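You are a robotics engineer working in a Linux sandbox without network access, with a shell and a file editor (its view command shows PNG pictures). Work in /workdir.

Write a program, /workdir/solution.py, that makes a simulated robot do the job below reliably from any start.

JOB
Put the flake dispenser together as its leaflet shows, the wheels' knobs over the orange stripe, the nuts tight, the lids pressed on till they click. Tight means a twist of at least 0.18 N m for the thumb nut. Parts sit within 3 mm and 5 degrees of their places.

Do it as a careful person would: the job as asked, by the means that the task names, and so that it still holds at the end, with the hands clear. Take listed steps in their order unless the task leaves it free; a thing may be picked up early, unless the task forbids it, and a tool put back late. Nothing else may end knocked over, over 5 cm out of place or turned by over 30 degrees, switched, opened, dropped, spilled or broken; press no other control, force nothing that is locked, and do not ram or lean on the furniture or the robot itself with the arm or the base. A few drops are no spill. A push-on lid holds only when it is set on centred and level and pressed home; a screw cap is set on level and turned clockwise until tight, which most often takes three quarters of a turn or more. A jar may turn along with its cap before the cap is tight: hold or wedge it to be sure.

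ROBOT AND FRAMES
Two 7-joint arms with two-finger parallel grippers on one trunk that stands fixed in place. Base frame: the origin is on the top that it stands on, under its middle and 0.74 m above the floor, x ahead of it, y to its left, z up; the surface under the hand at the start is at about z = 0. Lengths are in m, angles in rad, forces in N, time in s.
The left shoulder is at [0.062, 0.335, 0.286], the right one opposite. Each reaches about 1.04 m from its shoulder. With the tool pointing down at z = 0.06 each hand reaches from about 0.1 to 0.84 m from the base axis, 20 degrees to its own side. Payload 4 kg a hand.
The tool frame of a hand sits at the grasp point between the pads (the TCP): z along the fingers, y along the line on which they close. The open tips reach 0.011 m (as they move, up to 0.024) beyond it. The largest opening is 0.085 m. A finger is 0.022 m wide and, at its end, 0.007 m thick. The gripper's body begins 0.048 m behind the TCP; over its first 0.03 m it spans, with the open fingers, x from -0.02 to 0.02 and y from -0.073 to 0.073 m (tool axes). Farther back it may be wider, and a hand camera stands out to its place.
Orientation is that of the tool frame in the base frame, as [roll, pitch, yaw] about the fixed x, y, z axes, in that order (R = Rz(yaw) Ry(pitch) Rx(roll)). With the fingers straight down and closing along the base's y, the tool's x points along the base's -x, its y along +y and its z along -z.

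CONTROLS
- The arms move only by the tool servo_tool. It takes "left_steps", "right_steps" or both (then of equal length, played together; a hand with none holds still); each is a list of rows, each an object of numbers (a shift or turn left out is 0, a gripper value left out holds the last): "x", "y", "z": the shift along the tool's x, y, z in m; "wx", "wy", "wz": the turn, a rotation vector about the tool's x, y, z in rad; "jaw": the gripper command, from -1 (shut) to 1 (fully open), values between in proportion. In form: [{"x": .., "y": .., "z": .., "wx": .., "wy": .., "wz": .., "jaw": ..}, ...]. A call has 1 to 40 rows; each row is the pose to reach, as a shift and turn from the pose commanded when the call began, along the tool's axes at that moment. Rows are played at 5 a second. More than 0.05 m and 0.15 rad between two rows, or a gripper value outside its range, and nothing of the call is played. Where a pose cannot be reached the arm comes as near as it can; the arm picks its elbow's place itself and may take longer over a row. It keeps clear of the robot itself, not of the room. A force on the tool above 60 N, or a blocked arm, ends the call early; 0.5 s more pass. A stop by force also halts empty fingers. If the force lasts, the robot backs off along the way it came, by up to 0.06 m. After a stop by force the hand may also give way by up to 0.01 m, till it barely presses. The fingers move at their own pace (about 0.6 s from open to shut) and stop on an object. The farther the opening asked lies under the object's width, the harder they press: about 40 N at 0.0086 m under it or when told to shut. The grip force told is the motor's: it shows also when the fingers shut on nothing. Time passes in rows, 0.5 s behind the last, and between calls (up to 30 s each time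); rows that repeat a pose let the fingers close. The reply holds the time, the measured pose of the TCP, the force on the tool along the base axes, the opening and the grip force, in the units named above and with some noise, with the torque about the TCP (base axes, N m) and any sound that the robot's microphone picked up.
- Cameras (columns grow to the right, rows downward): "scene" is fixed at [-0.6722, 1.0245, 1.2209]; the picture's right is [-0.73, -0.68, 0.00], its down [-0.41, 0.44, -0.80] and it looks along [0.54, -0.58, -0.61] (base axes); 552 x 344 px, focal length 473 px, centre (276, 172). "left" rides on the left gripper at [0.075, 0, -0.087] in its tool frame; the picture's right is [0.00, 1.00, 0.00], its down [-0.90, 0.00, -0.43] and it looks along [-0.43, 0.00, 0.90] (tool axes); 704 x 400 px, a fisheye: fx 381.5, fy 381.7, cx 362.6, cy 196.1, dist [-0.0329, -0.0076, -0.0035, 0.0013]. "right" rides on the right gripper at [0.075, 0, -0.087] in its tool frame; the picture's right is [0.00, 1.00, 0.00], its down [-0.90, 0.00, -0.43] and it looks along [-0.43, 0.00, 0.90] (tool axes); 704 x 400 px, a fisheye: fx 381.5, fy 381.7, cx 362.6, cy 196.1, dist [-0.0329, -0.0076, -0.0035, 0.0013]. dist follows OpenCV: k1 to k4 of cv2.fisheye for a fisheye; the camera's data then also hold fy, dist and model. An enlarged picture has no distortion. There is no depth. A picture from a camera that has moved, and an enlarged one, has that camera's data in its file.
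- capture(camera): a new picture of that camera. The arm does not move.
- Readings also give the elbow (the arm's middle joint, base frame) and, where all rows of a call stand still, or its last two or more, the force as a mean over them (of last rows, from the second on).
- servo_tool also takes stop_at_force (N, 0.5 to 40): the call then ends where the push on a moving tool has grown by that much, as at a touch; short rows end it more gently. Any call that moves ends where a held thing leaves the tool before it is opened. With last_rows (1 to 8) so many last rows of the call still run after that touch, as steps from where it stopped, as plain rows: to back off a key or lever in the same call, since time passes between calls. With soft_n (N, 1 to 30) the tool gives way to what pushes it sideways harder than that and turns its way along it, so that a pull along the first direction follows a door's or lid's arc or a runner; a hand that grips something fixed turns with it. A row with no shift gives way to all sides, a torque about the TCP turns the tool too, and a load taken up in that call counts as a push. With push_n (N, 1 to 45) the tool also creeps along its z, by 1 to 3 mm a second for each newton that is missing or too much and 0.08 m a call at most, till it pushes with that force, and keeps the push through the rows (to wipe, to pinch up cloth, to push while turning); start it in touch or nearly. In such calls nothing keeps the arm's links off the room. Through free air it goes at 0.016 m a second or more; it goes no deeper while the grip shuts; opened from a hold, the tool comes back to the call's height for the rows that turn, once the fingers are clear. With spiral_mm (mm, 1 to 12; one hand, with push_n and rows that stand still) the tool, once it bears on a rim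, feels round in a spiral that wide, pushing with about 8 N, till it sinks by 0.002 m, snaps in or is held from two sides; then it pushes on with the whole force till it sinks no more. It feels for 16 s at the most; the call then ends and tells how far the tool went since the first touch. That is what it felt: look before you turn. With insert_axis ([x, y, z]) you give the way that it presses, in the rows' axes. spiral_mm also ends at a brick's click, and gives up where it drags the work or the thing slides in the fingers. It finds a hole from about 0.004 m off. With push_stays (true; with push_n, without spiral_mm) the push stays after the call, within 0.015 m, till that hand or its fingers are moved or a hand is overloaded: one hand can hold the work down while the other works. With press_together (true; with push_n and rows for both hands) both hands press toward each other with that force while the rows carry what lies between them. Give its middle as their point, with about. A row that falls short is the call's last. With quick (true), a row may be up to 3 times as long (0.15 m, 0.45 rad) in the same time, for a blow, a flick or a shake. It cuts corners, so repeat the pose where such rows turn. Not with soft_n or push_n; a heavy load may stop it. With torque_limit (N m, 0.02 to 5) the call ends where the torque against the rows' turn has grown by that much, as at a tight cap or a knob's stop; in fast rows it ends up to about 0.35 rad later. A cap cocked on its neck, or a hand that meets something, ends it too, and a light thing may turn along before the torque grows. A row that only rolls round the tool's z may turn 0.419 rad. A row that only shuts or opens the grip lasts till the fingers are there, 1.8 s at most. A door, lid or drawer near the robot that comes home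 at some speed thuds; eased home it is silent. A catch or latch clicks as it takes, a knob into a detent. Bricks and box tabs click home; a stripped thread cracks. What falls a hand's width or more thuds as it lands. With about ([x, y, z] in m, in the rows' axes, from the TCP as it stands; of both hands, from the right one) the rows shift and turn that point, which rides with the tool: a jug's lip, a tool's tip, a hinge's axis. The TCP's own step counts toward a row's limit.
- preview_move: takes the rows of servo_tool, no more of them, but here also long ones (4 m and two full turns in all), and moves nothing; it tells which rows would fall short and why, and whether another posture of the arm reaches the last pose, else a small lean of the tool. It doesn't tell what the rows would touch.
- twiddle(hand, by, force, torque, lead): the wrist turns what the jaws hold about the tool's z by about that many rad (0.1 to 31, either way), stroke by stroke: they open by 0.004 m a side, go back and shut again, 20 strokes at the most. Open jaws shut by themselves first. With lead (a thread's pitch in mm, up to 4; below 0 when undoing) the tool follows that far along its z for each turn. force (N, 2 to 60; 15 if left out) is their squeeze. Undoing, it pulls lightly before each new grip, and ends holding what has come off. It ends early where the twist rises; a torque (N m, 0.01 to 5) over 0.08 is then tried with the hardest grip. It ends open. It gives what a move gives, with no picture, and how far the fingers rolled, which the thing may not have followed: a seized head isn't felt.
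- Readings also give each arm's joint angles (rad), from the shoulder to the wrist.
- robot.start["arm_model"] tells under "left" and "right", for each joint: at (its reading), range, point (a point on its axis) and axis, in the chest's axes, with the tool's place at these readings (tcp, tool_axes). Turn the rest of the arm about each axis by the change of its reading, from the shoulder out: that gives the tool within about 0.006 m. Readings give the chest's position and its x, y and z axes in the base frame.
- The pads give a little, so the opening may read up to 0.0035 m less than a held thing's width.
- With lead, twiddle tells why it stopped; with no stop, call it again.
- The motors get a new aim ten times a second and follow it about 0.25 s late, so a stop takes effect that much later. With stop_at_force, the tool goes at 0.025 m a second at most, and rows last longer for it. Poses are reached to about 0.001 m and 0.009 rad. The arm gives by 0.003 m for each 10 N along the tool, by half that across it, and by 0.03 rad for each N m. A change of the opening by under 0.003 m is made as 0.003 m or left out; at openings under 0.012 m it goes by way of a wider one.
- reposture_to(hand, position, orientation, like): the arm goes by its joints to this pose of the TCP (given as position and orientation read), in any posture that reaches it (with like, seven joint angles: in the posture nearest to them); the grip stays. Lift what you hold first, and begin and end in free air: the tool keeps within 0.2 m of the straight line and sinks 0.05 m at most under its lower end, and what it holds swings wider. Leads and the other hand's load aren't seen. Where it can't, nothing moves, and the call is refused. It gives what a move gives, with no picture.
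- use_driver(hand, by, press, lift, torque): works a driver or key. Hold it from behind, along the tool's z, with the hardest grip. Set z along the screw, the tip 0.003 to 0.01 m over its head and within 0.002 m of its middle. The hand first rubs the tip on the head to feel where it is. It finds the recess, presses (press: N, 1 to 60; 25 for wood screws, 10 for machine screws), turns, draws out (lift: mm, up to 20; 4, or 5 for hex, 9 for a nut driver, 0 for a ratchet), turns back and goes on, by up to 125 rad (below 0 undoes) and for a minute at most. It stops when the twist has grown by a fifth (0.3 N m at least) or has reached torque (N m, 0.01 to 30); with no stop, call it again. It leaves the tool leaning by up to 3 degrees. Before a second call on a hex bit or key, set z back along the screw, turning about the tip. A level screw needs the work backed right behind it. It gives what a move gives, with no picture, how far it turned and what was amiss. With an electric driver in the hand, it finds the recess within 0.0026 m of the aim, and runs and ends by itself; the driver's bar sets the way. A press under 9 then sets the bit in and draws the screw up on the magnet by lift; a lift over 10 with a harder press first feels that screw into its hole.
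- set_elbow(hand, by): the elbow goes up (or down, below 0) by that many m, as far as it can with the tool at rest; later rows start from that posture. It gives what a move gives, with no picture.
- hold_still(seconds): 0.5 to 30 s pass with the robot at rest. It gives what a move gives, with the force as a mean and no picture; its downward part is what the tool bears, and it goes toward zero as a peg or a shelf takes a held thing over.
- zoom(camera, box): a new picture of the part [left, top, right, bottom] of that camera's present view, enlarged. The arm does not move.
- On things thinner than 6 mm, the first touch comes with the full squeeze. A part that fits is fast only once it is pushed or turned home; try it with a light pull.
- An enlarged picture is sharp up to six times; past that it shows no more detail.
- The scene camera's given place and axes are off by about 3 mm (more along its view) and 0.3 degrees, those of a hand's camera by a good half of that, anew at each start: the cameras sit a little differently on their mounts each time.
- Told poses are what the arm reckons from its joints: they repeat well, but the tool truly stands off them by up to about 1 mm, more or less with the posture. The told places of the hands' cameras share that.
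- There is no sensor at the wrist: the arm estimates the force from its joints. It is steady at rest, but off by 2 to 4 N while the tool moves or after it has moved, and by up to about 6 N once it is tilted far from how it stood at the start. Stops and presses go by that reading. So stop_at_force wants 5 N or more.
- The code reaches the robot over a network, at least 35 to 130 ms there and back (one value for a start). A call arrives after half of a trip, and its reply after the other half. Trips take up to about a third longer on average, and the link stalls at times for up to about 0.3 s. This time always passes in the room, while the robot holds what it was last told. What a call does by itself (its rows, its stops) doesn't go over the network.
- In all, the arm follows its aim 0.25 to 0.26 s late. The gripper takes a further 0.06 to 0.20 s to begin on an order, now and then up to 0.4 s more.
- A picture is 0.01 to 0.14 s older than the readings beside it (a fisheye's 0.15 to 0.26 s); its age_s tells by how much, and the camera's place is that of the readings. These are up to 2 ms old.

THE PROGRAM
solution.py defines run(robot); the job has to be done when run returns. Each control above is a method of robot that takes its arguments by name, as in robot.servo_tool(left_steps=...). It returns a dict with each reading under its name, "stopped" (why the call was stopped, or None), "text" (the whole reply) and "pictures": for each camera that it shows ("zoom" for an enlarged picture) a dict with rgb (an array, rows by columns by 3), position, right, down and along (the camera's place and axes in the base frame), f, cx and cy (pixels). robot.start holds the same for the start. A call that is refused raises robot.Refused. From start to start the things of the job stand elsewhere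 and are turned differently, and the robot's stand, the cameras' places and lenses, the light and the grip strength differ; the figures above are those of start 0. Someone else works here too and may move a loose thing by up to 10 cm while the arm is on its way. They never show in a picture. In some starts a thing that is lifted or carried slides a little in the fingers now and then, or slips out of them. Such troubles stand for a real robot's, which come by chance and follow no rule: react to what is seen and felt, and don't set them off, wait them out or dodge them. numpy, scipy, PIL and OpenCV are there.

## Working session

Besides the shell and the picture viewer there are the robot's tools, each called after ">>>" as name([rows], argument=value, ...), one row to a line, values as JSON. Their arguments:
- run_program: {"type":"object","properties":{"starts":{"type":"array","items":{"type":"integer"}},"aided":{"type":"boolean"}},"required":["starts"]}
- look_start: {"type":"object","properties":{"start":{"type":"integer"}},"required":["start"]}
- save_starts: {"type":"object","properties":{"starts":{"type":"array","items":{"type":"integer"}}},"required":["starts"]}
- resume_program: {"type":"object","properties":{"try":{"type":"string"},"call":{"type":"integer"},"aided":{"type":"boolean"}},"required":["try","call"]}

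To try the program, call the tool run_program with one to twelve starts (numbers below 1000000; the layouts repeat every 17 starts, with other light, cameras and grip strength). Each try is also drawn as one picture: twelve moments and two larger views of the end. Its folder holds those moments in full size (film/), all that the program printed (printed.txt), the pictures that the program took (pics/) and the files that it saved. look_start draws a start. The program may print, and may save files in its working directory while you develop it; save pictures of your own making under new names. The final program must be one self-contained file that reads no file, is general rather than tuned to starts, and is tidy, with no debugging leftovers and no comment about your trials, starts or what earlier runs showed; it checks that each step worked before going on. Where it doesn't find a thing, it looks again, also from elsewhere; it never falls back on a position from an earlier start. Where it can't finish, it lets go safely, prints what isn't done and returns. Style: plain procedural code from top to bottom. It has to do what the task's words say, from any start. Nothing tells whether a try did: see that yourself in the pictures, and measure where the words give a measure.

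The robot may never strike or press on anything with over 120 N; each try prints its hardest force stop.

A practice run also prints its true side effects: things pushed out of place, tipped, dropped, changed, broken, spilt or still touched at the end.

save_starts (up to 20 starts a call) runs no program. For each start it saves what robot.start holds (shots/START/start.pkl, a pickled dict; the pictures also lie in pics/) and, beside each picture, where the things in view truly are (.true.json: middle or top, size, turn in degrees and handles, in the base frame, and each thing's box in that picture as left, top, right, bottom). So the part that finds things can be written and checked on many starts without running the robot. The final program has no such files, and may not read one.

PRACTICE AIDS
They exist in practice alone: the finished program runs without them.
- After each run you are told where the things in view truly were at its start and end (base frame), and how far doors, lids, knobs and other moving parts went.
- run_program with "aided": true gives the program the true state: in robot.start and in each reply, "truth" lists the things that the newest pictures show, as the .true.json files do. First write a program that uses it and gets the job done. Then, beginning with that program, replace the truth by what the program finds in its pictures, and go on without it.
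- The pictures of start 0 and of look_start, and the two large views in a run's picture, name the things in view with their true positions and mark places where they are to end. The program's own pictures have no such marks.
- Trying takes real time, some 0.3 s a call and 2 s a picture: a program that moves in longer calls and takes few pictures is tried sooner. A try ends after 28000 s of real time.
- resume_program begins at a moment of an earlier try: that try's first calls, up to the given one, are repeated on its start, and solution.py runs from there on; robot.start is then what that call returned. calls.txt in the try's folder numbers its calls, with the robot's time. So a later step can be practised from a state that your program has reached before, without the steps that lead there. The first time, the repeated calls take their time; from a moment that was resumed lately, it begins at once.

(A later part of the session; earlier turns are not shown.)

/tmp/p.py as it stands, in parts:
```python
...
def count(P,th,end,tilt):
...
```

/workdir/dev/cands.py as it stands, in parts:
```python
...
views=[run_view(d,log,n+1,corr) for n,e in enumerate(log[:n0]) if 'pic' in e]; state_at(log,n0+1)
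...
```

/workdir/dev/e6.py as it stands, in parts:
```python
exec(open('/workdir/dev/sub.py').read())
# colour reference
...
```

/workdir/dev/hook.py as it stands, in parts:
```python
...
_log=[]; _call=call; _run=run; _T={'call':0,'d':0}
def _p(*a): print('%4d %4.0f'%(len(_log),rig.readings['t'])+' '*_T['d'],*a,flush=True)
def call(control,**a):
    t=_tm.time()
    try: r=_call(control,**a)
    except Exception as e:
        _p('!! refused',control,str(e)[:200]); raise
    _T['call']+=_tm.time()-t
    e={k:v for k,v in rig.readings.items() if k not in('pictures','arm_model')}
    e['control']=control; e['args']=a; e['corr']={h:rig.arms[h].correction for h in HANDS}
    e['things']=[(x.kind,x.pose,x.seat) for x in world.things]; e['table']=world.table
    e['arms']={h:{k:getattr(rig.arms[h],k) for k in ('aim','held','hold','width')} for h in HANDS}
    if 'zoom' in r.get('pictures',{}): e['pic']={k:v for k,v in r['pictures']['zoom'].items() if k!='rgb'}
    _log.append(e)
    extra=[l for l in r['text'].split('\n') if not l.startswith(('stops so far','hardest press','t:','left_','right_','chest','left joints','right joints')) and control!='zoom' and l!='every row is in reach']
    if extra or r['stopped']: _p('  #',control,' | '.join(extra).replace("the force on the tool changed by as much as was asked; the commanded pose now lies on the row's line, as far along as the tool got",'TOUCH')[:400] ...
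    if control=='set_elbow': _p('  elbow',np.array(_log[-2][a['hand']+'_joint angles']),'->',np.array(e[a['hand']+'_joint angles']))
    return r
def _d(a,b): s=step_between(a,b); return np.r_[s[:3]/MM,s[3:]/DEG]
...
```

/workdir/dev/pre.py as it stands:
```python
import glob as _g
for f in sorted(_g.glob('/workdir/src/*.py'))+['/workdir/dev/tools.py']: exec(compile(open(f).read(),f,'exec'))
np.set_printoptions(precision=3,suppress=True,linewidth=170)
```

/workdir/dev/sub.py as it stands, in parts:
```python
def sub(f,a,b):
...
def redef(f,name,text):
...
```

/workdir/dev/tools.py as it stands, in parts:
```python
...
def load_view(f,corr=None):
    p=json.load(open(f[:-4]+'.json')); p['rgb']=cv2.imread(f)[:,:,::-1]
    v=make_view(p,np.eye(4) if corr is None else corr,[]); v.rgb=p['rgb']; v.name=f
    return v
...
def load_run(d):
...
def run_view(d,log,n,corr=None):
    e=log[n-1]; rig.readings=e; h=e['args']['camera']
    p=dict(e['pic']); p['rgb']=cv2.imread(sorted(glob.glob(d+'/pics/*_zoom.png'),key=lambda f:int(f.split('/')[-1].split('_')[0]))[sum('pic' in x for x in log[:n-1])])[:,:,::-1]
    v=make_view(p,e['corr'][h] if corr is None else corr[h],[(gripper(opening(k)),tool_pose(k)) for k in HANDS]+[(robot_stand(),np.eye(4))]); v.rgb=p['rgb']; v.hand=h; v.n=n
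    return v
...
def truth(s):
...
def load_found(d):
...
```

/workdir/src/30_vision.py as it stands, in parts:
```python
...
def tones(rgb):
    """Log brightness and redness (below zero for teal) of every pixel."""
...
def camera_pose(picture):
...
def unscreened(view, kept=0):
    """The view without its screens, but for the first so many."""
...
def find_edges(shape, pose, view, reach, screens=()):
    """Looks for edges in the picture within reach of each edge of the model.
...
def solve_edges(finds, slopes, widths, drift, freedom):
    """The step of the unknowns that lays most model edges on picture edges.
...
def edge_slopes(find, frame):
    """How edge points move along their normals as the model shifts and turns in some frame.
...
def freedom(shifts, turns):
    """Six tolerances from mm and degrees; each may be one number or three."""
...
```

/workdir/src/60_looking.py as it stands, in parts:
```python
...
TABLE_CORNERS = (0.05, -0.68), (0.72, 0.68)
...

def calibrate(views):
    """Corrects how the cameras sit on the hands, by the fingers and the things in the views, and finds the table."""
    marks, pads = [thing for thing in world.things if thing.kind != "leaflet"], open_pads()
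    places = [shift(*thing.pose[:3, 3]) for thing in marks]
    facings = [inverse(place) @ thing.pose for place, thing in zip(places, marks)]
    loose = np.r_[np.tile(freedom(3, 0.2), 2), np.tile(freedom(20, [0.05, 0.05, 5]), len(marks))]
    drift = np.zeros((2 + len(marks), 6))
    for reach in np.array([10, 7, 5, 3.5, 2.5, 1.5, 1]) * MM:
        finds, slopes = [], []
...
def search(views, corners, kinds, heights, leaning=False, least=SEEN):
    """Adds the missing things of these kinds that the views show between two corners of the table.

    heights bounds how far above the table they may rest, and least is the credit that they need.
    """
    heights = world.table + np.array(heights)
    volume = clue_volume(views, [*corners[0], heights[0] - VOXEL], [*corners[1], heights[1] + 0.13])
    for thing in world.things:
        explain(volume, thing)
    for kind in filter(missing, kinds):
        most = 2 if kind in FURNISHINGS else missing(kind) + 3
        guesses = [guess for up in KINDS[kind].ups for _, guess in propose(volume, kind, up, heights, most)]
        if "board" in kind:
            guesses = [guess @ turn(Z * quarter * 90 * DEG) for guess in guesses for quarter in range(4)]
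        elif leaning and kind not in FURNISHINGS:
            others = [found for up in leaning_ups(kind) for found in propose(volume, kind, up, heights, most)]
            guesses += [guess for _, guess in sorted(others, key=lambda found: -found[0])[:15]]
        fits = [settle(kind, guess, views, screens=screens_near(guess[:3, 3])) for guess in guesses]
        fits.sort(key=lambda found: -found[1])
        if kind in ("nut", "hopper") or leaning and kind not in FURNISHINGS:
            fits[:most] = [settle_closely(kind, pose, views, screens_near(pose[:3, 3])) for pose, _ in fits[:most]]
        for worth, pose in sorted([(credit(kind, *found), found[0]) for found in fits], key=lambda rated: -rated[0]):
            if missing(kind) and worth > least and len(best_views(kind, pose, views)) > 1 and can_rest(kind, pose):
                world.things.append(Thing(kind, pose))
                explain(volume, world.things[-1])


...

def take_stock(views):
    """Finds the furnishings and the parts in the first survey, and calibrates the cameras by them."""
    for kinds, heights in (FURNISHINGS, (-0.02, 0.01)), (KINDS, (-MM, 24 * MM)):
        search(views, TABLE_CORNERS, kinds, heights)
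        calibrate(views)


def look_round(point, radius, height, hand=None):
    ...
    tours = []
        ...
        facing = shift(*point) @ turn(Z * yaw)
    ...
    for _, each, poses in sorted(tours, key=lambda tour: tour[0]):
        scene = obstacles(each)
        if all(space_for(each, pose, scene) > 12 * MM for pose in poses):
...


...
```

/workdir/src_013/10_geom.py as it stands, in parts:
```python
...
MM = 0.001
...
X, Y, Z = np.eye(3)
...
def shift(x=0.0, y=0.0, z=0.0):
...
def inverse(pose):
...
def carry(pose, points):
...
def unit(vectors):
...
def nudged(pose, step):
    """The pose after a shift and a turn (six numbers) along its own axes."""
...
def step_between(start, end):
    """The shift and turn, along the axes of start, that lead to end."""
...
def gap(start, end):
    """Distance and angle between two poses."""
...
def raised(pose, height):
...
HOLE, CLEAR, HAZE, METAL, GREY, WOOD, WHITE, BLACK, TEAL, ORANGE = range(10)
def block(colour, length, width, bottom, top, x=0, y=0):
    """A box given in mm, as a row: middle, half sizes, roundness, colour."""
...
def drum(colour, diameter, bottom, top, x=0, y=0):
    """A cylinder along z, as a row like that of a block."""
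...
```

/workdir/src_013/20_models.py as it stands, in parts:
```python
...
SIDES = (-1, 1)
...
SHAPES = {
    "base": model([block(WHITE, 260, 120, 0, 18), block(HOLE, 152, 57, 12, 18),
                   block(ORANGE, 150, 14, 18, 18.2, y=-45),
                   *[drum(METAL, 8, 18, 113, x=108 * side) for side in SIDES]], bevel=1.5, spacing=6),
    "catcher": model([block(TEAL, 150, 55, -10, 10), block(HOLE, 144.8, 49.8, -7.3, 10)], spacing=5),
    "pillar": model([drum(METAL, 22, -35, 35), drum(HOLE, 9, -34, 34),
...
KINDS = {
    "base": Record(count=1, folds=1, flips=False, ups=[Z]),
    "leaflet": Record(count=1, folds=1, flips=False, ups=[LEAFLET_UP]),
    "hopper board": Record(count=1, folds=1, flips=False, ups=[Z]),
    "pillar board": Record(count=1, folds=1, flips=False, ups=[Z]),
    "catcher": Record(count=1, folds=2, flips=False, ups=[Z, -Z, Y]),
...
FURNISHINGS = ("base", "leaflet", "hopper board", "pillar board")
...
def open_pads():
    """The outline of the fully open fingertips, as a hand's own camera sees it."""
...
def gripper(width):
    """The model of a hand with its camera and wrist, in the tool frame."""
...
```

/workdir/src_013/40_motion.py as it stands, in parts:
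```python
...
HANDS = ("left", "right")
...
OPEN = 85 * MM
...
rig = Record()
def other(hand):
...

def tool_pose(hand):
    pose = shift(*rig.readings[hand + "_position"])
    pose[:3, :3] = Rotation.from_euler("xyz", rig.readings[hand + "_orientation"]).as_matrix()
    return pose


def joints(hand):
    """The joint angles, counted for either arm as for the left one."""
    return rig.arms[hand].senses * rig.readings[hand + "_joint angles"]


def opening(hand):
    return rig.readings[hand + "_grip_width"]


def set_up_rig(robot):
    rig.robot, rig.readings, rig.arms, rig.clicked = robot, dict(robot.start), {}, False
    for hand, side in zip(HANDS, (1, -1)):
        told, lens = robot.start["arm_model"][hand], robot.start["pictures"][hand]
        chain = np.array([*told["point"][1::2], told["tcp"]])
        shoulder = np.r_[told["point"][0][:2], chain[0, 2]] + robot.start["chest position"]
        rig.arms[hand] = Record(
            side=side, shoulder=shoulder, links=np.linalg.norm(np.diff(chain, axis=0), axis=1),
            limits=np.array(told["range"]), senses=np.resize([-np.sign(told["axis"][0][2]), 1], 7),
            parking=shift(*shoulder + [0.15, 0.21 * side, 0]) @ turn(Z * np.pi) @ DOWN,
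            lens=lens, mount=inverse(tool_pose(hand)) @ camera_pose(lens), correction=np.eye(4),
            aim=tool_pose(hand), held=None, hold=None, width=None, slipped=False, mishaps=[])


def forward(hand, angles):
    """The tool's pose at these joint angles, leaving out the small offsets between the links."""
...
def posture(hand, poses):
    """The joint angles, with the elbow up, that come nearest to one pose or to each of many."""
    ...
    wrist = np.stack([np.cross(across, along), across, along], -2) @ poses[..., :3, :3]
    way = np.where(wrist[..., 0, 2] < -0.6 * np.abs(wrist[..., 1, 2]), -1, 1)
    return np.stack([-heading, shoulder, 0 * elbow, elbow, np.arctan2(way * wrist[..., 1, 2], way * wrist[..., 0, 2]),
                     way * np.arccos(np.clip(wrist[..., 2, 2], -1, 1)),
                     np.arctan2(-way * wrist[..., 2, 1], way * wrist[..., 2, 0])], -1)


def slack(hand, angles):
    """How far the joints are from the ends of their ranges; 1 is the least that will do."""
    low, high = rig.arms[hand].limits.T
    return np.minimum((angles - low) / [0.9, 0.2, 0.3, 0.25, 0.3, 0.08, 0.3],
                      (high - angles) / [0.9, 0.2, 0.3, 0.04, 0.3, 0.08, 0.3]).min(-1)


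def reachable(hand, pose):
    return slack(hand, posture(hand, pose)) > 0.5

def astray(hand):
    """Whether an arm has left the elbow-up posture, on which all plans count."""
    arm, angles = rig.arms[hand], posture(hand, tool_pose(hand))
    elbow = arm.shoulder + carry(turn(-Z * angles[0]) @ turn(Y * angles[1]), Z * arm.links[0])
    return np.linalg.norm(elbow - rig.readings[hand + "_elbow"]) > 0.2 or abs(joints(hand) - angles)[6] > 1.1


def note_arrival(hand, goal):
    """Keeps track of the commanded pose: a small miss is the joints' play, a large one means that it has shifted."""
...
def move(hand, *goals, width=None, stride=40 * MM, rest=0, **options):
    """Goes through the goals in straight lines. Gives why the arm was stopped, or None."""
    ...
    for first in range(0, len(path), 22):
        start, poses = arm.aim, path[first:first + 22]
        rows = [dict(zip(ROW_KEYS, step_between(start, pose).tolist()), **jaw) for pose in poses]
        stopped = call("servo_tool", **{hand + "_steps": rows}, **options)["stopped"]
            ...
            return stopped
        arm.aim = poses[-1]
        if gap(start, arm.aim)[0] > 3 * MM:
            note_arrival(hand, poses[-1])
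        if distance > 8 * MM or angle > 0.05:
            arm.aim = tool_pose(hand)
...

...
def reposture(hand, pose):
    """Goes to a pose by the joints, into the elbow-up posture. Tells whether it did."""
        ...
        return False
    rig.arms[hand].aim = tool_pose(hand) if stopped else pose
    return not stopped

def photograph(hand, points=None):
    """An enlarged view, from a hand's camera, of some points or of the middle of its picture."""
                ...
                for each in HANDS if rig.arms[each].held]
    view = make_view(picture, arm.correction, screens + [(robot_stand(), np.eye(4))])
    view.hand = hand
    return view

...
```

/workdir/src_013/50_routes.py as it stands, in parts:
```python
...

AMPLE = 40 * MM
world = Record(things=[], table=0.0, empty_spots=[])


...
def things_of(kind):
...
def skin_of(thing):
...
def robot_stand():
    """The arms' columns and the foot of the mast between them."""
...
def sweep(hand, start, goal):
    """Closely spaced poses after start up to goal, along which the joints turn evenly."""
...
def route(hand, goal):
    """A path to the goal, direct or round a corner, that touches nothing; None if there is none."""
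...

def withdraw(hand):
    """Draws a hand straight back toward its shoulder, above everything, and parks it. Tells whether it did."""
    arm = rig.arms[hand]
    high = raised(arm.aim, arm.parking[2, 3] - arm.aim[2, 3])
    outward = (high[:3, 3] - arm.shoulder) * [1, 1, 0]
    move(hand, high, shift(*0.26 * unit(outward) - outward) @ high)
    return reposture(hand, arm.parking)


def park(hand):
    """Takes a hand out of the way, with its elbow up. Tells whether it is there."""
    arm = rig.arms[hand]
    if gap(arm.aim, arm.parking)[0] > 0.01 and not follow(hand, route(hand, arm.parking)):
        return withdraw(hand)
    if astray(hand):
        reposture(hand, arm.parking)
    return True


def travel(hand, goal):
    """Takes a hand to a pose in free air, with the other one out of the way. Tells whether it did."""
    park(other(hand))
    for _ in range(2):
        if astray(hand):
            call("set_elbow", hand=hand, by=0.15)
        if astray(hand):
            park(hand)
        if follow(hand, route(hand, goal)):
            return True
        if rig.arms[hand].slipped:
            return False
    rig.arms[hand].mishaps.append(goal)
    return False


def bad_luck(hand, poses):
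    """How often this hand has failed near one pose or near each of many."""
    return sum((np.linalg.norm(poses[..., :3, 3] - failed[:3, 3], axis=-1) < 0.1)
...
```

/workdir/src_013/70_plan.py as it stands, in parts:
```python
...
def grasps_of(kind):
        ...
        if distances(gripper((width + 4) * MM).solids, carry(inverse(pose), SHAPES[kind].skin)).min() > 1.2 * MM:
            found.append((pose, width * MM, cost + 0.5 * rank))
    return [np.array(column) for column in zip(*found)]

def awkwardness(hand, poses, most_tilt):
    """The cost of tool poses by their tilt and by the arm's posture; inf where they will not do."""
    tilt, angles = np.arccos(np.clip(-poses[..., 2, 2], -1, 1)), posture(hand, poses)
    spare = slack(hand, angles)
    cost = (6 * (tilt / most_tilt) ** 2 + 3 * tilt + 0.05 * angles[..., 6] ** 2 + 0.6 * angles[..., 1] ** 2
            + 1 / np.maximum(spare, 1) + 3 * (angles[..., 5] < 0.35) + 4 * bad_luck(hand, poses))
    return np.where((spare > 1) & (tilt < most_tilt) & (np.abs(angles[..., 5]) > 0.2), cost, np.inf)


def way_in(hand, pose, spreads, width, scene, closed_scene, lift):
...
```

```bash
cd /workdir && cat > dev/e7.py <<'EOF'
exec(open('/workdir/dev/sub.py').read())
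redef('30','make_view','''
def make_view(picture, screens):
    """A pinhole picture with its camera's pose; screens are (model, pose) pairs in the way."""
    told = camera_pose(picture)
    layers = [cv2.GaussianBlur(tones(picture["rgb"]), (0, 0), 0.7)]
    for _ in range(3):
        layers.append(cv2.pyrDown(layers[-1]))
    usual = np.clip(np.median(layers[3], axis=(0, 1)), (0, -0.1), (9, 0.1)).astype(np.float32)
    return Record(told=told, camera=told, focal=picture["f"], layers=layers, screens=screens, usual=usual,
                  centre=np.array([picture["cx"], picture["cy"]]) - 0.5, size=np.array(picture["rgb"].shape[1::-1]))
''')
sub('40','''def tool_pose(hand):
    pose = shift(*rig.readings[hand + "_position"])
    pose[:3, :3] = Rotation.from_euler("xyz", rig.readings[hand + "_orientation"]).as_matrix()
    return pose


def joints(hand):
    """The joint angles, counted for either arm as for the left one."""
    return rig.arms[hand].senses * rig.readings[hand + "_joint angles"]
''','''def joints(hand):
    """The joint angles, counted for either arm as for the left one."""
    return rig.arms[hand].senses * rig.readings[hand + "_joint angles"]


def skew(hand, angles=None):
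    """How a hand truly stands off its told pose, now or at these angles, as its joints' zeros are slightly off."""
    angles = joints(hand) if angles is None else angles
    return forward(hand, angles + rig.arms[hand].zeros) @ inverse(forward(hand, angles))


def tool_pose(hand):
    pose = shift(*rig.readings[hand + "_position"])
    pose[:3, :3] = Rotation.from_euler("xyz", rig.readings[hand + "_orientation"]).as_matrix()
    return skew(hand) @ pose
''')
sub('40','''        rig.arms[hand] = Record(
''','''        arm = rig.arms[hand] = Record(
''')
sub('40','''            lens=lens, mount=inverse(tool_pose(hand)) @ camera_pose(lens), correction=np.eye(4),
            aim=tool_pose(hand), held=None, hold=None, width=None, slipped=False, mishaps=[])
''','''            lens=lens, zeros=np.zeros(7), correction=np.eye(4),
            held=None, hold=None, width=None, slipped=False, mishaps=[])
        arm.aim = tool_pose(hand)
        arm.mount = inverse(arm.aim) @ camera_pose(lens)
''')
sub('40','''    way = np.where(wrist[..., 0, 2] < -0.6 * np.abs(wrist[..., 1, 2]), -1, 1)
    return np.stack([-heading, shoulder, 0 * elbow, elbow, np.arctan2(way * wrist[..., 1, 2], way * wrist[..., 0, 2]),
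                     way * np.arccos(np.clip(wrist[..., 2, 2], -1, 1)),
                     np.arctan2(-way * wrist[..., 2, 1], way * wrist[..., 2, 0])], -1)
''','''    return np.stack([-heading, shoulder, 0 * elbow, elbow, np.arctan2(wrist[..., 1, 2], wrist[..., 0, 2]),
                     np.arccos(np.clip(wrist[..., 2, 2], -1, 1)), np.arctan2(-wrist[..., 2, 1], wrist[..., 2, 0])], -1)
''')
redef('40','slack','''
def slack(hand, angles):
    """How far the joints are from the ends of their ranges, and the wrist from flipping over; 1 will just do."""
    low, high = rig.arms[hand].limits.T
    spare = np.minimum((angles - low) / [0.9, 0.2, 0.3, 0.25, 0.3, 0.08, 0.3],
                       (high - angles) / [0.9, 0.2, 0.3, 0.04, 0.3, 0.08, 0.3]).min(-1)
    return np.minimum(spare, (np.cos(angles[..., 4]) * np.sin(angles[..., 5]) - 0.1) / 0.12)
''')
redef('40','astray','''
def astray(hand):
    """By how many rad an arm has left the elbow-up posture, on which all plans count."""
    return np.abs(joints(hand) - posture(hand, tool_pose(hand))).max()
''')
sub('40','''        start, poses = arm.aim, path[first:first + 22]
''','''        start, poses, skew_before = arm.aim, path[first:first + 22], skew(hand)
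''')
sub('40','''        arm.aim = poses[-1]
        if gap(start, arm.aim)[0] > 3 * MM:
            note_arrival(hand, poses[-1])
''','''        arm.aim = skew(hand) @ inverse(skew_before) @ poses[-1]
        if gap(start, arm.aim)[0] > 3 * MM:
            note_arrival(hand, arm.aim)
''')
sub('40','tool_pose(hand) if stopped else pose','tool_pose(hand) if stopped else skew(hand) @ pose')
sub('40','''def photograph(hand, points=None):''','''def place_camera(view):
    view.camera = skew(view.hand, view.angles) @ view.told @ rig.arms[view.hand].correction


def photograph(hand, points=None):''')
sub('40','''    view = make_view(picture, arm.correction, screens + [(robot_stand(), np.eye(4))])
    view.hand = hand
''','''    view = make_view(picture, screens + [(robot_stand(), np.eye(4))])
    view.hand, view.angles = hand, joints(hand)
    place_camera(view)
''')
redef('50','obstacles','''
def room():
    """The table, the walls and the shelf overhead. The leaflet stands before the back wall, which is a vast drum here."""
    table, wall, behind = world.table / MM, np.array([650, 0]), X[:2]
    for leaflet in things_of("leaflet"):
        behind = -unit(leaflet.pose[:2, 2])
        wall = leaflet.pose[:2, 3] / MM + 105 * behind
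    return [block(GREY, 4000, 4000, table - 500, table), drum(GREY, 2e6, 0, 2000, *wall + 1e6 * behind),
            drum(GREY, 2e6, table + 690, 2000, *wall + (1e6 - 290) * behind),
            *[block(GREY, 4000, 1000, 0, 2000, y=1260 * side) for side in SIDES]]


def obstacles(hand, *spared):
    """What a hand must keep off: the room, the robot and the things."""
    idle = rig.arms[other(hand)]
    clouds = [skin_of(thing) for thing in world.things if thing not in spared]
    points = np.vstack([carry(idle.parking, gripper(OPEN).skin), *clouds])
    return Record(solids=np.vstack([room(), robot_stand().solids, drum(WHITE, 210, 0, 500, *idle.shoulder[:2] / MM)]),
                  points=points[points[:, 2] > world.table + 2 * MM])
''')
redef('50','follow','')
redef('50','withdraw','''
def withdraw(hand):
    """Draws a hand straight back toward its shoulder, above everything."""
    arm = rig.arms[hand]
    high = raised(arm.aim, arm.parking[2, 3] - arm.aim[2, 3])
    outward = (high[:3, 3] - arm.shoulder) * [1, 1, 0]
    move(hand, high, shift(*0.26 * unit(outward) - outward) @ high)


def sort_out(hand):
    """Parks a withdrawn arm by its joints. A wrist that has flipped over is straightened first."""
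    arm = rig.arms[hand]
    if not reposture(hand, arm.parking):
        move(hand, *sweep(hand, arm.aim, forward(hand, [-0.45 * arm.side, -0.1, 0, 2.2, 0, 0.3, 0])))
        reposture(hand, arm.parking)
''')
redef('50','park','''
def park(hand):
    """Takes a hand out of the way, with its elbow up."""
    arm = rig.arms[hand]
    if gap(arm.aim, arm.parking)[0] > 0.01:
        path = route(hand, arm.parking)
        if not path or move(hand, *path):
            withdraw(hand)
    if gap(arm.aim, arm.parking)[0] > 0.01 or astray(hand) > 0.4:
        sort_out(hand)
''')
redef('50','travel','''
def travel(hand, goal):
    """Takes a hand to a pose in free air, with the other one out of the way. Tells whether it did."""
    arm = rig.arms[hand]
    park(other(hand))
    for _ in range(2):
        if abs(np.sin(joints(hand)[1:3]).prod()) > 0.25:
            call("set_elbow", hand=hand, by=0.15)
        if astray(hand) > 1.1:
            park(hand)
        path = route(hand, goal)
        stopped = move(hand, *path) if path else "no way"
        if stopped != "fell short":
            break
    if stopped and not arm.slipped:
        arm.mishaps += [goal] * (1 if stopped in ("fell short", "no way") else MOST_MISHAPS)
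    return not stopped
''')
sub('50','AMPLE = 40 * MM\n','AMPLE = 40 * MM\nMOST_MISHAPS = 3\n')
redef('60','calibrate','''
def camera_slopes(view):
    """How a view's camera shifts and turns with its correction and with the zeros of the first six joints."""
    back = inverse(forward(view.hand, view.angles)) @ view.told
    moved = [forward(view.hand, view.angles + 0.001 * joint) @ back for joint in np.eye(7)[:6]]
    return np.column_stack([np.eye(6), *[step_between(view.told, camera) / 0.001 for camera in moved]])


def calibrate(views):
    """Corrects the cameras' mounts and the joints' zeros by the fingers, the base and the boards in the views."""
    marks = [thing for thing in world.things if thing.kind in ("base", "hopper board", "pillar board")]
    guesses, pads = [thing.pose for thing in marks], open_pads()
    loose = np.r_[np.tile(np.r_[freedom(3, 0.2), [0.0005] * 6], 2), np.tile(freedom(20, [0.05, 0.05, 5]), len(marks))]
    drift = np.zeros((4 + len(marks), 6))
    for reach in np.array([10, 7, 5, 3.5, 2.5, 1.5, 1]) * MM:
        finds, slopes = [], []
        for view in views:
            arm, own, by_camera = rig.arms[view.hand], 2 * HANDS.index(view.hand), camera_slopes(view)
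            fingers = (pads, view.camera @ inverse(arm.mount @ arm.correction), unscreened(view))
            for index, sight in enumerate([fingers, *[(SHAPES[thing.kind], thing.pose, view) for thing in marks]]):
                find = find_edges(*sight, reach)
                if find:
                    slope = np.zeros((len(find.points), *drift.shape))
                    by_arm = -edge_slopes(find, inverse(view.camera) @ sight[1]) @ by_camera
                    slope[:, own] = by_arm[:, :6]
                    if sight is not fingers:
                        slope[:, own + 1], slope[:, 3 + index] = by_arm[:, 6:], edge_slopes(find, np.eye(4))
                    finds.append(find)
                    slopes.append(slope.reshape(len(slope), -1))
        drift += solve_edges(finds, slopes, reach * np.geomspace(0.5, 0.2, 8), drift.ravel(), loose).reshape(-1, 6)
        for hand, step, zeros in zip(HANDS, drift[::2], drift[1::2]):
            rig.arms[hand].correction, rig.arms[hand].zeros = nudged(np.eye(4), step), np.r_[zeros, 0]
            rig.arms[hand].aim = tool_pose(hand)
        for thing, guess, step in zip(marks, guesses, drift[4:]):
            thing.pose = nudged(guess, step)
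        for view in views:
            place_camera(view)
    world.table = np.median([thing.pose[2, 3] for thing in marks] or [0])
''')
redef('60','take_stock','''
def take_stock(views):
    """Finds the furnishings, calibrates the cameras by them, and finds the parts."""
    search(views, TABLE_CORNERS, FURNISHINGS, (-0.02, 0.01))
    calibrate(views)
    search(views, TABLE_CORNERS, KINDS, (-MM, 24 * MM))
''')
redef('70','awkwardness','''
def awkwardness(hand, poses, most_tilt):
    """The cost of tool poses by their tilt and by the arm's posture; inf where they will not do."""
    tilt, angles = np.arccos(np.clip(-poses[..., 2, 2], -1, 1)), posture(hand, poses)
    spare, mishaps = slack(hand, angles), bad_luck(hand, poses)
    cost = (6 * (tilt / most_tilt) ** 2 + 3 * tilt + 0.05 * angles[..., 6] ** 2 + 0.6 * angles[..., 1] ** 2
            + 2 / np.maximum(spare, 1) + 4 * mishaps)
    return np.where((spare > 1) & (tilt < most_tilt) & (mishaps < MOST_MISHAPS), cost, np.inf)
''')
sub('70','cost + 0.5 * rank))','cost + 0.5 * rank + abs(x) / 16))')
sub('/workdir/dev/tools.py',"v=make_view(p,np.eye(4) if corr is None else corr,[])","v=make_view(p,[])")
sub('/workdir/dev/tools.py',"v=make_view(p,e['corr'][h] if corr is None else corr[h],[(gripper(opening(k)),tool_pose(k)) for k in HANDS]+[(robot_stand(),np.eye(4))]); v.rgb=p['rgb']; v.hand=h; v.n=n",
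 "v=make_view(p,[(gripper(opening(k)),tool_pose(k)) for k in HANDS]+[(robot_stand(),np.eye(4))]); v.rgb=p['rgb']; v.hand=h; v.n=n; v.angles=joints(h); v.camera=skew(h)@v.told@(e['corr'] if corr is None else corr)[h]")
sub('/workdir/dev/hook.py',"('aim','held','hold','width')","('aim','held','hold','width','zeros')")
sub('/workdir/dev/hook.py',"    if control=='set_elbow': _p('  elbow',np.array(_log[-2][a['hand']+'_joint angles']),'->',np.array(e[a['hand']+'_joint angles']))\n","")
EOF
python3 dev/e7.py; python3 - <<'EOF'
exec(open('/workdir/dev/pre.py').read())
load_found('runs/010_start27'); print(things_of('leaflet')[0].pose[:3,3])
np.set_printoptions(precision=1)
for s in (104,107,108,110,112,114,117):
    st,log=load_run('runs/013_start%d'%s); o=[]
    for n,e in enumerate(log):
        if e['control']=='set_elbow':
            h=e['args']['hand']; rig.readings=log[n-1]; a=joints(h); rig.readings=e; o.append('%s>%s %.0fs'%(a[1:3],joints(h)[1:3],e['t']-log[n-1]['t']))
    print(s,*o[:5])
print([t['centre'] for t in truth(102) if t['kind']=='pillar'],[t['size'] for t in truth(102) if t['kind']=='pillar'])
EOF
sed -i 's/missing(kind) + 3$/missing(kind) + 3/' src/60_looking.py; python3 dev/cands.py 013s102 pillar
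```

```text
[ 0.523 -0.255  0.131]
104 [ 0.5 -1. ]>[ 0.3 -0.4] 5s [0.9 1.2]>[0.5 0.2] 3s [-0.5 -0.7]>[-0.4 -0.5] 2s [-0.9 -1.4]>[-0.3 -2.5] 3s [ 0.5 -2.3]>[ 0.3 -2.6] 2s
107 [-0.9 -0.4]>[-0.6 -0.2] 4s [-0.8  1.5]>[-0.2  2.6] 4s [-0.6  0.7]>[-0.3  0.2] 15s [-0.9 -1.6]>[-0.9 -1.6] 1s [0.8 1.1]>[0.6 0.3] 4s
108 [ 0.5 -0.9]>[ 0.4 -0.5] 5s [ 0.9 -1.1]>[ 0.6 -0.4] 2s [ 0.7 -1.7]>[ 0.2 -0.7] 4s [-0.7  2. ]>[-0.5  2.9] 3s [-0.5  2.1]>[-0.3  2.7] 4s
110 [-0.8 -0.5]>[-0.5 -0.2] 3s [-0.6 -0.5]>[-0.4 -0.1] 3s [0.6 1.4]>[0.3 0.4] 3s [-0.8  0.4]>[-0.5  0.1] 24s [-1.2 -0.4]>[-0.8 -0.7] 3s
112 [1.  2.4]>[1.  2.3] 1s [-0.8  0.2]>[-0.7  0.1] 6s [-0.5 -0.6]>[-0.4 -0.3] 2s
114 [-0.9  0.4]>[-0.6  0.2] 6s [-0.7 -0.6]>[-0.4 -0.2] 3s [-0.9 -0.4]>[-0.5 -0.1] 5s [-0.8  0.6]>[-0.4  0.3] 6s
117 [1.3 0.8]>[1.1 0.3] 3s [-0.8  1.9]>[-0.6  2.3] 2s [-0.5  1.2]>[-0.2  1.3] 2s [-0.8  1.8]>[-0.5  2.6] 2s [-0.8  1.2]>[-0.4  1.4] 25s
[[0.367, 0.476, 0.008], [0.438, 0.127, 0.008]] [[0.022, 0.022, 0.07], [0.022, 0.022, 0.07]]
18 views; table -0.0022859470238836377 [('base', [305.0, 23.0, -1.0]), ('leaflet', [598.0, 13.0, 139.0]), ('hopper board', [351.0, -340.0, -2.0]), ('pillar board', [369.0, 303.0, -2.0]), ('pillar', [438.0, 127.0, 9.0]), ('pillar', [310.0, -436.0, 41.0])]
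[438. 127.   9.] [ 0.06 -1.   -0.  ] 0.81 0.81 mis 0.7 True 4
[302. -26.  17.] [ 1.   -0.08  0.  ] 0.42 0.27 mis 9.0 False 4
[267. -24.  17.] [ 1.   -0.08 -0.  ] 0.42 0.27 mis 8.6 False 4
[324. -28.  16.] [ 1.   -0.08 -0.  ] 0.41 0.26 mis 8.4 False 4
[340. -29.  13.] [ 0.99 -0.08 -0.15] 0.39 0.20 mis 9.0 False 4
[ 445. -639.   30.] [-0.  0.  1.] 0.37 0.34 mis 2.7 True 1
[ 310. -436.   41.] [0. 0. 1.] 0.36 0.36 mis 0.7 True 4
[384. 459.  42.] [ 0. -0.  1.] 0.36 0.21 mis 9.3 False 4
[ 337. -441.   61.] [ 0. -0.  1.] 0.29 0.29 mis 0.7 True 4
[ 320. -636.   32.] [0. 0. 1.] 0.26 0.26 mis 0.2 True 2
```

```bash
cd /workdir && wc -l src/*.py && cat src/10_geom.py src/20_models.py
```

```text
  178 src/10_geom.py
  120 src/20_models.py
  203 src/30_vision.py
  231 src/35_search.py
  185 src/40_motion.py
  165 src/50_routes.py
  238 src/60_looking.py
  123 src/70_plan.py
  147 src/80_job.py
  299 src/90_run.py
 1889 total
"""Assembles the flake dispenser with two arms, guided by the hand cameras.

Every thing on the table is modelled as boxes and cylinders. The models are found in
pictures by their edges and colours, and the same models serve to plan grasps that touch
nothing else. Poses are 4 x 4 matrices in the base frame, in metres.
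"""
from dataclasses import dataclass
from functools import lru_cache
from itertools import product
from types import SimpleNamespace as Record

import cv2
import numpy as np
from scipy import ndimage
from scipy.spatial.transform import Rotation

MM = 0.001
DEG = np.pi / 180
X, Y, Z = np.eye(3)


# ---------------------------------------------------------------- poses

def shift(x=0.0, y=0.0, z=0.0):
    pose = np.eye(4)
    pose[:3, 3] = x, y, z
    return pose


def turn(vector):
    pose = np.eye(4)
    pose[:3, :3] = cv2.Rodrigues(np.asarray(vector, float))[0]
    return pose


def inverse(pose):
    return np.linalg.inv(pose)


def carry(pose, points):
    return points @ pose[:3, :3].T + pose[:3, 3]


def unit(vectors):
    return vectors / (np.linalg.norm(vectors, axis=-1, keepdims=True) + 1e-12)


def nudged(pose, step):
    """The pose after a shift and a turn (six numbers) along its own axes."""
    return pose @ shift(*step[:3]) @ turn(step[3:])


def step_between(start, end):
    """The shift and turn, along the axes of start, that lead to end."""
    change = inverse(start) @ end
    return np.r_[change[:3, 3], Rotation.from_matrix(change[:3, :3]).as_rotvec()]


def gap(start, end):
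    """Distance and angle between two poses."""
    step = step_between(start, end)
    return np.linalg.norm(step[:3]), np.linalg.norm(step[3:])


def raised(pose, height):
    return shift(z=height) @ pose


# ---------------------------------------------------------------- solid models

HOLE, CLEAR, HAZE, METAL, GREY, WOOD, WHITE, BLACK, TEAL, ORANGE = range(10)


def block(colour, length, width, bottom, top, x=0, y=0):
    """A box given in mm, as a row: middle, half sizes, roundness, colour."""
    sizes = [x, y, (bottom + top) / 2, length / 2, width / 2, (top - bottom) / 2]
    return [size * MM for size in sizes] + [0, colour]


def drum(colour, diameter, bottom, top, x=0, y=0):
    """A cylinder along z, as a row like that of a block."""
    return block(colour, diameter, diameter, bottom, top, x, y)[:6] + [1, colour]


def distances(solids, points):
    """Signed distance of every point (rows) from every solid (columns)."""
    offset = points[:, None] - solids[:, :3]
    out = np.abs(offset) - solids[:, 3:6]
    drums = solids[:, 6] > 0
    out[:, drums, 0] = np.hypot(offset[:, drums, 0], offset[:, drums, 1]) - solids[drums, 3]
    out[:, drums, 1] = -1
    return np.sqrt((np.maximum(out, 0) ** 2).sum(2)) + np.minimum(out.max(2), 0)


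def clearance(solids, points):
    """Signed distance of every point from the body that the solids and holes make."""
    apart = distances(solids, points)
    holes = solids[:, 7] == HOLE
    return np.maximum(apart[:, ~holes].min(1), -apart[:, holes].min(1, initial=1))


def first_hit(solids, eye, rays, passing=CLEAR):
    """Where each ray first meets material that it cannot pass, in ray lengths; inf where it does not."""
    solids = solids[solids[:, 7] != passing]
    holes, drums = solids[:, 7] == HOLE, solids[:, 6] > 0
    half = solids[:, 3:6] + 1e-6 * holes[:, None]
    start = eye - solids[:, :3]
    slope = 1 / (rays[:, None] + 1e-12)
    enter = -start * slope - half * np.abs(slope)
    leave = -start * slope + half * np.abs(slope)
    flat = (rays[:, :2] ** 2).sum(1, keepdims=True) + 1e-15
    middle = -(rays[:, :2] @ start[drums, :2].T) / flat
    square = middle ** 2 - ((start[drums, :2] ** 2).sum(1) - half[drums, 0] ** 2) / flat
    chord = np.where(square > 0, np.sqrt(np.abs(square)), -1)
    enter[:, drums, :2] = (middle - chord)[..., None]
    leave[:, drums, :2] = (middle + chord)[..., None]
    enter, leave = enter.max(2), leave.min(2)
    probes = np.where(holes, leave, enter) + 1e-7
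    within = (probes[..., None] > enter[:, None]) & (probes[..., None] < leave[:, None])
    filled = within[..., ~holes].any(2) & ~within[..., holes].any(2) & (probes > 0)
    return np.where(filled, probes, np.inf).min(1)


def spread(half, spacing):
    """Evenly spaced places between -1 and 1 on a line of the given half length."""
    count = max(1, round(2 * half / spacing))
    return (np.arange(count) + 0.5) * 2 / count - 1


def sharp_edges(solids, spacing):
    """Points on the edges of a body, with their directions and the solid of each."""
    points, directions, owners = [], [], []
    for owner, solid in enumerate(solids):
        found = []
        if solid[6]:
            for angle, end in product(np.pi * spread(np.pi * solid[3], 0.7 * spacing), (-1, 1)):
                found.append(([np.cos(angle), np.sin(angle), end], [-np.sin(angle), np.cos(angle), 0]))
        else:
            for axis, a, b in product(range(3), (-1, 1), (-1, 1)):
                if solid[3 + axis] > 1.7 * MM:
                    found += [(np.roll([place, a, b], axis), np.roll(X, axis))
                              for place in spread(solid[3 + axis], spacing)]
        points += [solid[:3] + solid[3:6] * place for place, _ in found]
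        directions += [direction for _, direction in found]
        owners += [owner] * len(found)
    points, directions, owners = np.array(points), np.array(directions, float), np.array(owners)
    first = np.where(np.abs(directions[:, 2:]) > 0.5, X, Z)
    second = np.cross(directions, first)
    filled = sum(clearance(solids, points + 0.05 * MM * (a * first + b * second)) < 0
                 for a, b in product((-1, 1), (-1, 1)))
    real = filled % 2 == 1
    return points[real], directions[real], owners[real]


def surface_points(solids, spacing):
    """Points all over the outside of a body, for collision tests."""
    clouds = []
    for solid in solids[solids[:, 7] != HOLE]:
        lines = [np.linspace(-1, 1, int(np.ceil(2 * half / spacing)) + 1) for half in solid[3:6]]
        grid = np.stack(np.meshgrid(*lines), -1).reshape(-1, 3)
        grid = grid[np.abs(grid).max(1) == 1]
        if solid[6]:
            grid[:, :2] = unit(grid[:, :2]) * np.abs(grid[:, :2]).max(1, keepdims=True)
        clouds.append(solid[:3] + grid * solid[3:6])
    points = np.vstack(clouds)
    return points[np.abs(clearance(solids, points)) < 0.6 * MM]


def model(solids, bevel=0.5, spacing=3):
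    solids = np.array(solids, float)
    points, directions, owners = sharp_edges(solids, spacing * MM)
    skin = surface_points(solids, max(4, spacing) * MM)
    middle = (skin.min(0) + skin.max(0)) / 2
    return Record(solids=solids, points=points, directions=directions, owners=owners, skin=skin,
                  bevel=bevel * MM, spacing=spacing * MM, middle=middle,
                  radius=np.linalg.norm(skin - middle, axis=1).max())


# ---------------------------------------------------------------- the things of the job

SIDES = (-1, 1)


def frame(colour, outer, inner, bottom, top, x=0, y=0):
    """A square tube."""
    return [block(colour, outer, outer, bottom, top, x, y), block(HOLE, inner, inner, bottom, top, x, y)]


# The base has its stripe toward -y, a chute its slots along y, a wheel its knob toward -z.
SHAPES = {
    "base": model([block(WHITE, 260, 120, 0, 18), block(HOLE, 152, 57, 12, 18),
                   block(ORANGE, 150, 14, 18, 18.2, y=-45),
                   *[drum(METAL, 8, 18, 113, x=108 * side) for side in SIDES]], bevel=1.5, spacing=6),
    "catcher": model([block(TEAL, 150, 55, -10, 10), block(HOLE, 144.8, 49.8, -7.3, 10)], spacing=5),
    "pillar": model([drum(METAL, 22, -35, 35), drum(HOLE, 9, -34, 34),
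                     drum(HOLE, 11.4, 34, 35), drum(HOLE, 11.4, -35, -34)]),
    "plate": model([block(WHITE, 250, 56, -4, 4),
                    *[block(HOLE, 37.2, 37.2, -4, 4, x=45 * side) for side in SIDES],
                    *[block(HOLE, 9.4, 9.4, -4, 4, x=108 * side) for side in SIDES]], spacing=5),
    "nut": model([drum(BLACK, 27.7, -3.8, 8), drum(BLACK, 17, -8, -3.8), drum(HOLE, 8.4, -8, 8)], spacing=2.5),
    "chute": model([block(TEAL, 52, 52, -17, 35), block(TEAL, 36, 36, -35, -17),
                    block(HOLE, 46.4, 46.4, -14, 35), block(HOLE, 31.8, 31.8, -35, -14),
                    *[block(HOLE, 9.2, 2.8, 1, 35, y=24.6 * side) for side in SIDES]]),
    "wheel": model([drum(BLACK, 31, -41, -26.7), drum(WHITE, 8, -26.7, 40.5), drum(ORANGE, 35, -14.7, 26.5)]),
    "hopper": model([*frame(WHITE, 59.3, 58.3, 43.5, 47), block(CLEAR, 58, 58, -38, 43.5),
                     *frame(WHITE, 44.8, 38.6, -47, -38)], bevel=0.2, spacing=4),
    "lid": model([block(ORANGE, 60, 60, -6.5, -2.5), drum(ORANGE, 22, -2.5, 13),
                  block(ORANGE, 52, 52, -14, -6.5)], bevel=1),
    "pillar board": model([block(GREY, 260, 260, 0, 8),
                           *[block(WOOD, 8, 66, 8, 22, x=85 * side, y=90) for side in SIDES],
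                           *[drum(WOOD, 7, 8, 23, x=x, y=-90) for x in (-97.5, -32.5, 32.5, 97.5)]], spacing=8),
    "hopper board": model([block(GREY, 260, 260, 0, 8),
                           *[row for side in SIDES for row in frame(WOOD, 52, 38, 8, 28, x=90 * side)],
                           *[row for side in SIDES for row in frame(WOOD, 58, 47, 8, 20, x=90 * side, y=90)],
                           *[row for y in (0, 90) for row in frame(WOOD, 60, 54, 8, 18, y=y)],
                           *[block(WOOD, 10, 40, 8, 14, x=x, y=-88) for x in (-89, -51, 51, 89)]], spacing=8),
    "leaflet": model([block(WHITE, 420, 322, -2, 0)], spacing=12),
}
LEAFLET_UP = np.array([0, np.sin(55 * DEG), np.cos(55 * DEG)])

# For each kind: how many there are, how often it repeats in a turn about its z (0: it is round),
# whether it is the same upside down, and which of its axes may point up when it is at rest.
KINDS = {
    "base": Record(count=1, folds=1, flips=False, ups=[Z]),
    "leaflet": Record(count=1, folds=1, flips=False, ups=[LEAFLET_UP]),
    "hopper board": Record(count=1, folds=1, flips=False, ups=[Z]),
    "pillar board": Record(count=1, folds=1, flips=False, ups=[Z]),
    "catcher": Record(count=1, folds=2, flips=False, ups=[Z, -Z, Y]),
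    "plate": Record(count=1, folds=2, flips=True, ups=[Z]),
    "chute": Record(count=2, folds=2, flips=False, ups=[Z, X, Y, -Z]),
    "lid": Record(count=2, folds=4, flips=False, ups=[Z, -Z]),
    "wheel": Record(count=2, folds=0, flips=False, ups=[X, Z]),
    "nut": Record(count=2, folds=0, flips=False, ups=[Z, X, -Z]),
    "hopper": Record(count=2, folds=4, flips=False, ups=[Z, X, -Z]),
    "pillar": Record(count=2, folds=0, flips=True, ups=[Z, X]),
}
FURNISHINGS = ("base", "leaflet", "hopper board", "pillar board")


def standing_on(up, onto=Z):
    """The turn that brings a direction of a model to point up."""
    axis = np.cross(up, onto)
    return turn((unit(axis) if axis.any() else X) * np.arccos(np.clip(up @ onto, -1, 1)))


@lru_cache(maxsize=None)
def symmetries(kind):
    """The turns that leave a thing looking the same."""
    folds = KINDS[kind].folds or 24
    return np.array([turn(X * np.pi * flip) @ turn(Z * 2 * np.pi * fold / folds)
                     for flip in range(1 + KINDS[kind].flips) for fold in range(folds)])


def leaning_ups(kind):
    """The directions of a model that may point up when it leans on something."""
    traits = KINDS[kind]
    arcs = [(side, end) for side in (X, Y)[:1 + (traits.folds == 2)] for end in (Z, -Z)[:2 - traits.flips]]
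    return [unit(first + slope * second) for first, second in arcs + [(X, Y)] * (traits.folds > 0)
            for slope in (0.4, 1, 2.5)]


@lru_cache(maxsize=None)
def gripper_with_gap(millimetres):
    half = millimetres / 2
    tip = fingertip(millimetres * MM) / MM
    solids = [block(BLACK, 66, 84, -142, -66), block(BLACK, 28, 30, -96, -58, x=-34),
              block(BLACK, 70, 34, -124, -79, x=66), block(WHITE, 50, 94, -172, -138, x=55),
              drum(WHITE, 78, -260, -142), drum(WHITE, 110, -355, -260)]
    knuckle = 62 + half * 0.25
    for side in SIDES:
        for length, inner, outer, back, front in [
                (22, half, half + 7.5, tip - 38, tip), (15, half + 7, half + 13.5, tip - 40, tip - 6),
                (35, half + 1, half + 16, tip - 54, tip - 37), (27, half + 10, half + 33, tip - 62, tip - 44),
                (39, min(half, 0.5 * half + 5), 0.5 * half + 48, -72, tip - 54), (27, 0, knuckle, -98, -62)]:
            solids.append(block(BLACK, length, outer - inner, back, front, y=side * (inner + outer) / 2))
    solids = np.array(solids)
    return Record(solids=solids, skin=surface_points(solids, 40 * MM))


def open_pads():
    """The outline of the fully open fingertips, as a hand's own camera sees it."""
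    pads = model([block(GREY, 19.9, 8.4, -27, 10.4, x=-0.95, y=46.85 * side) for side in SIDES], 0.2, 1)
    x, y, z = pads.points.T / MM
    clean = (z > 10) | (z > -15) & ((x > 0) == (abs(y) > 47))
    pads.points, pads.directions, pads.owners = pads.points[clean], pads.directions[clean], pads.owners[clean]
    return pads


def fingertip(width):
    """How far the fingertips reach beyond the TCP at an opening; they swing on links."""
    return np.sqrt(0.0575 ** 2 - (width / 2 - 0.0057) ** 2) - 0.033


def gripper(width):
    """The model of a hand with its camera and wrist, in the tool frame."""
    return gripper_with_gap(round(width / MM))
```

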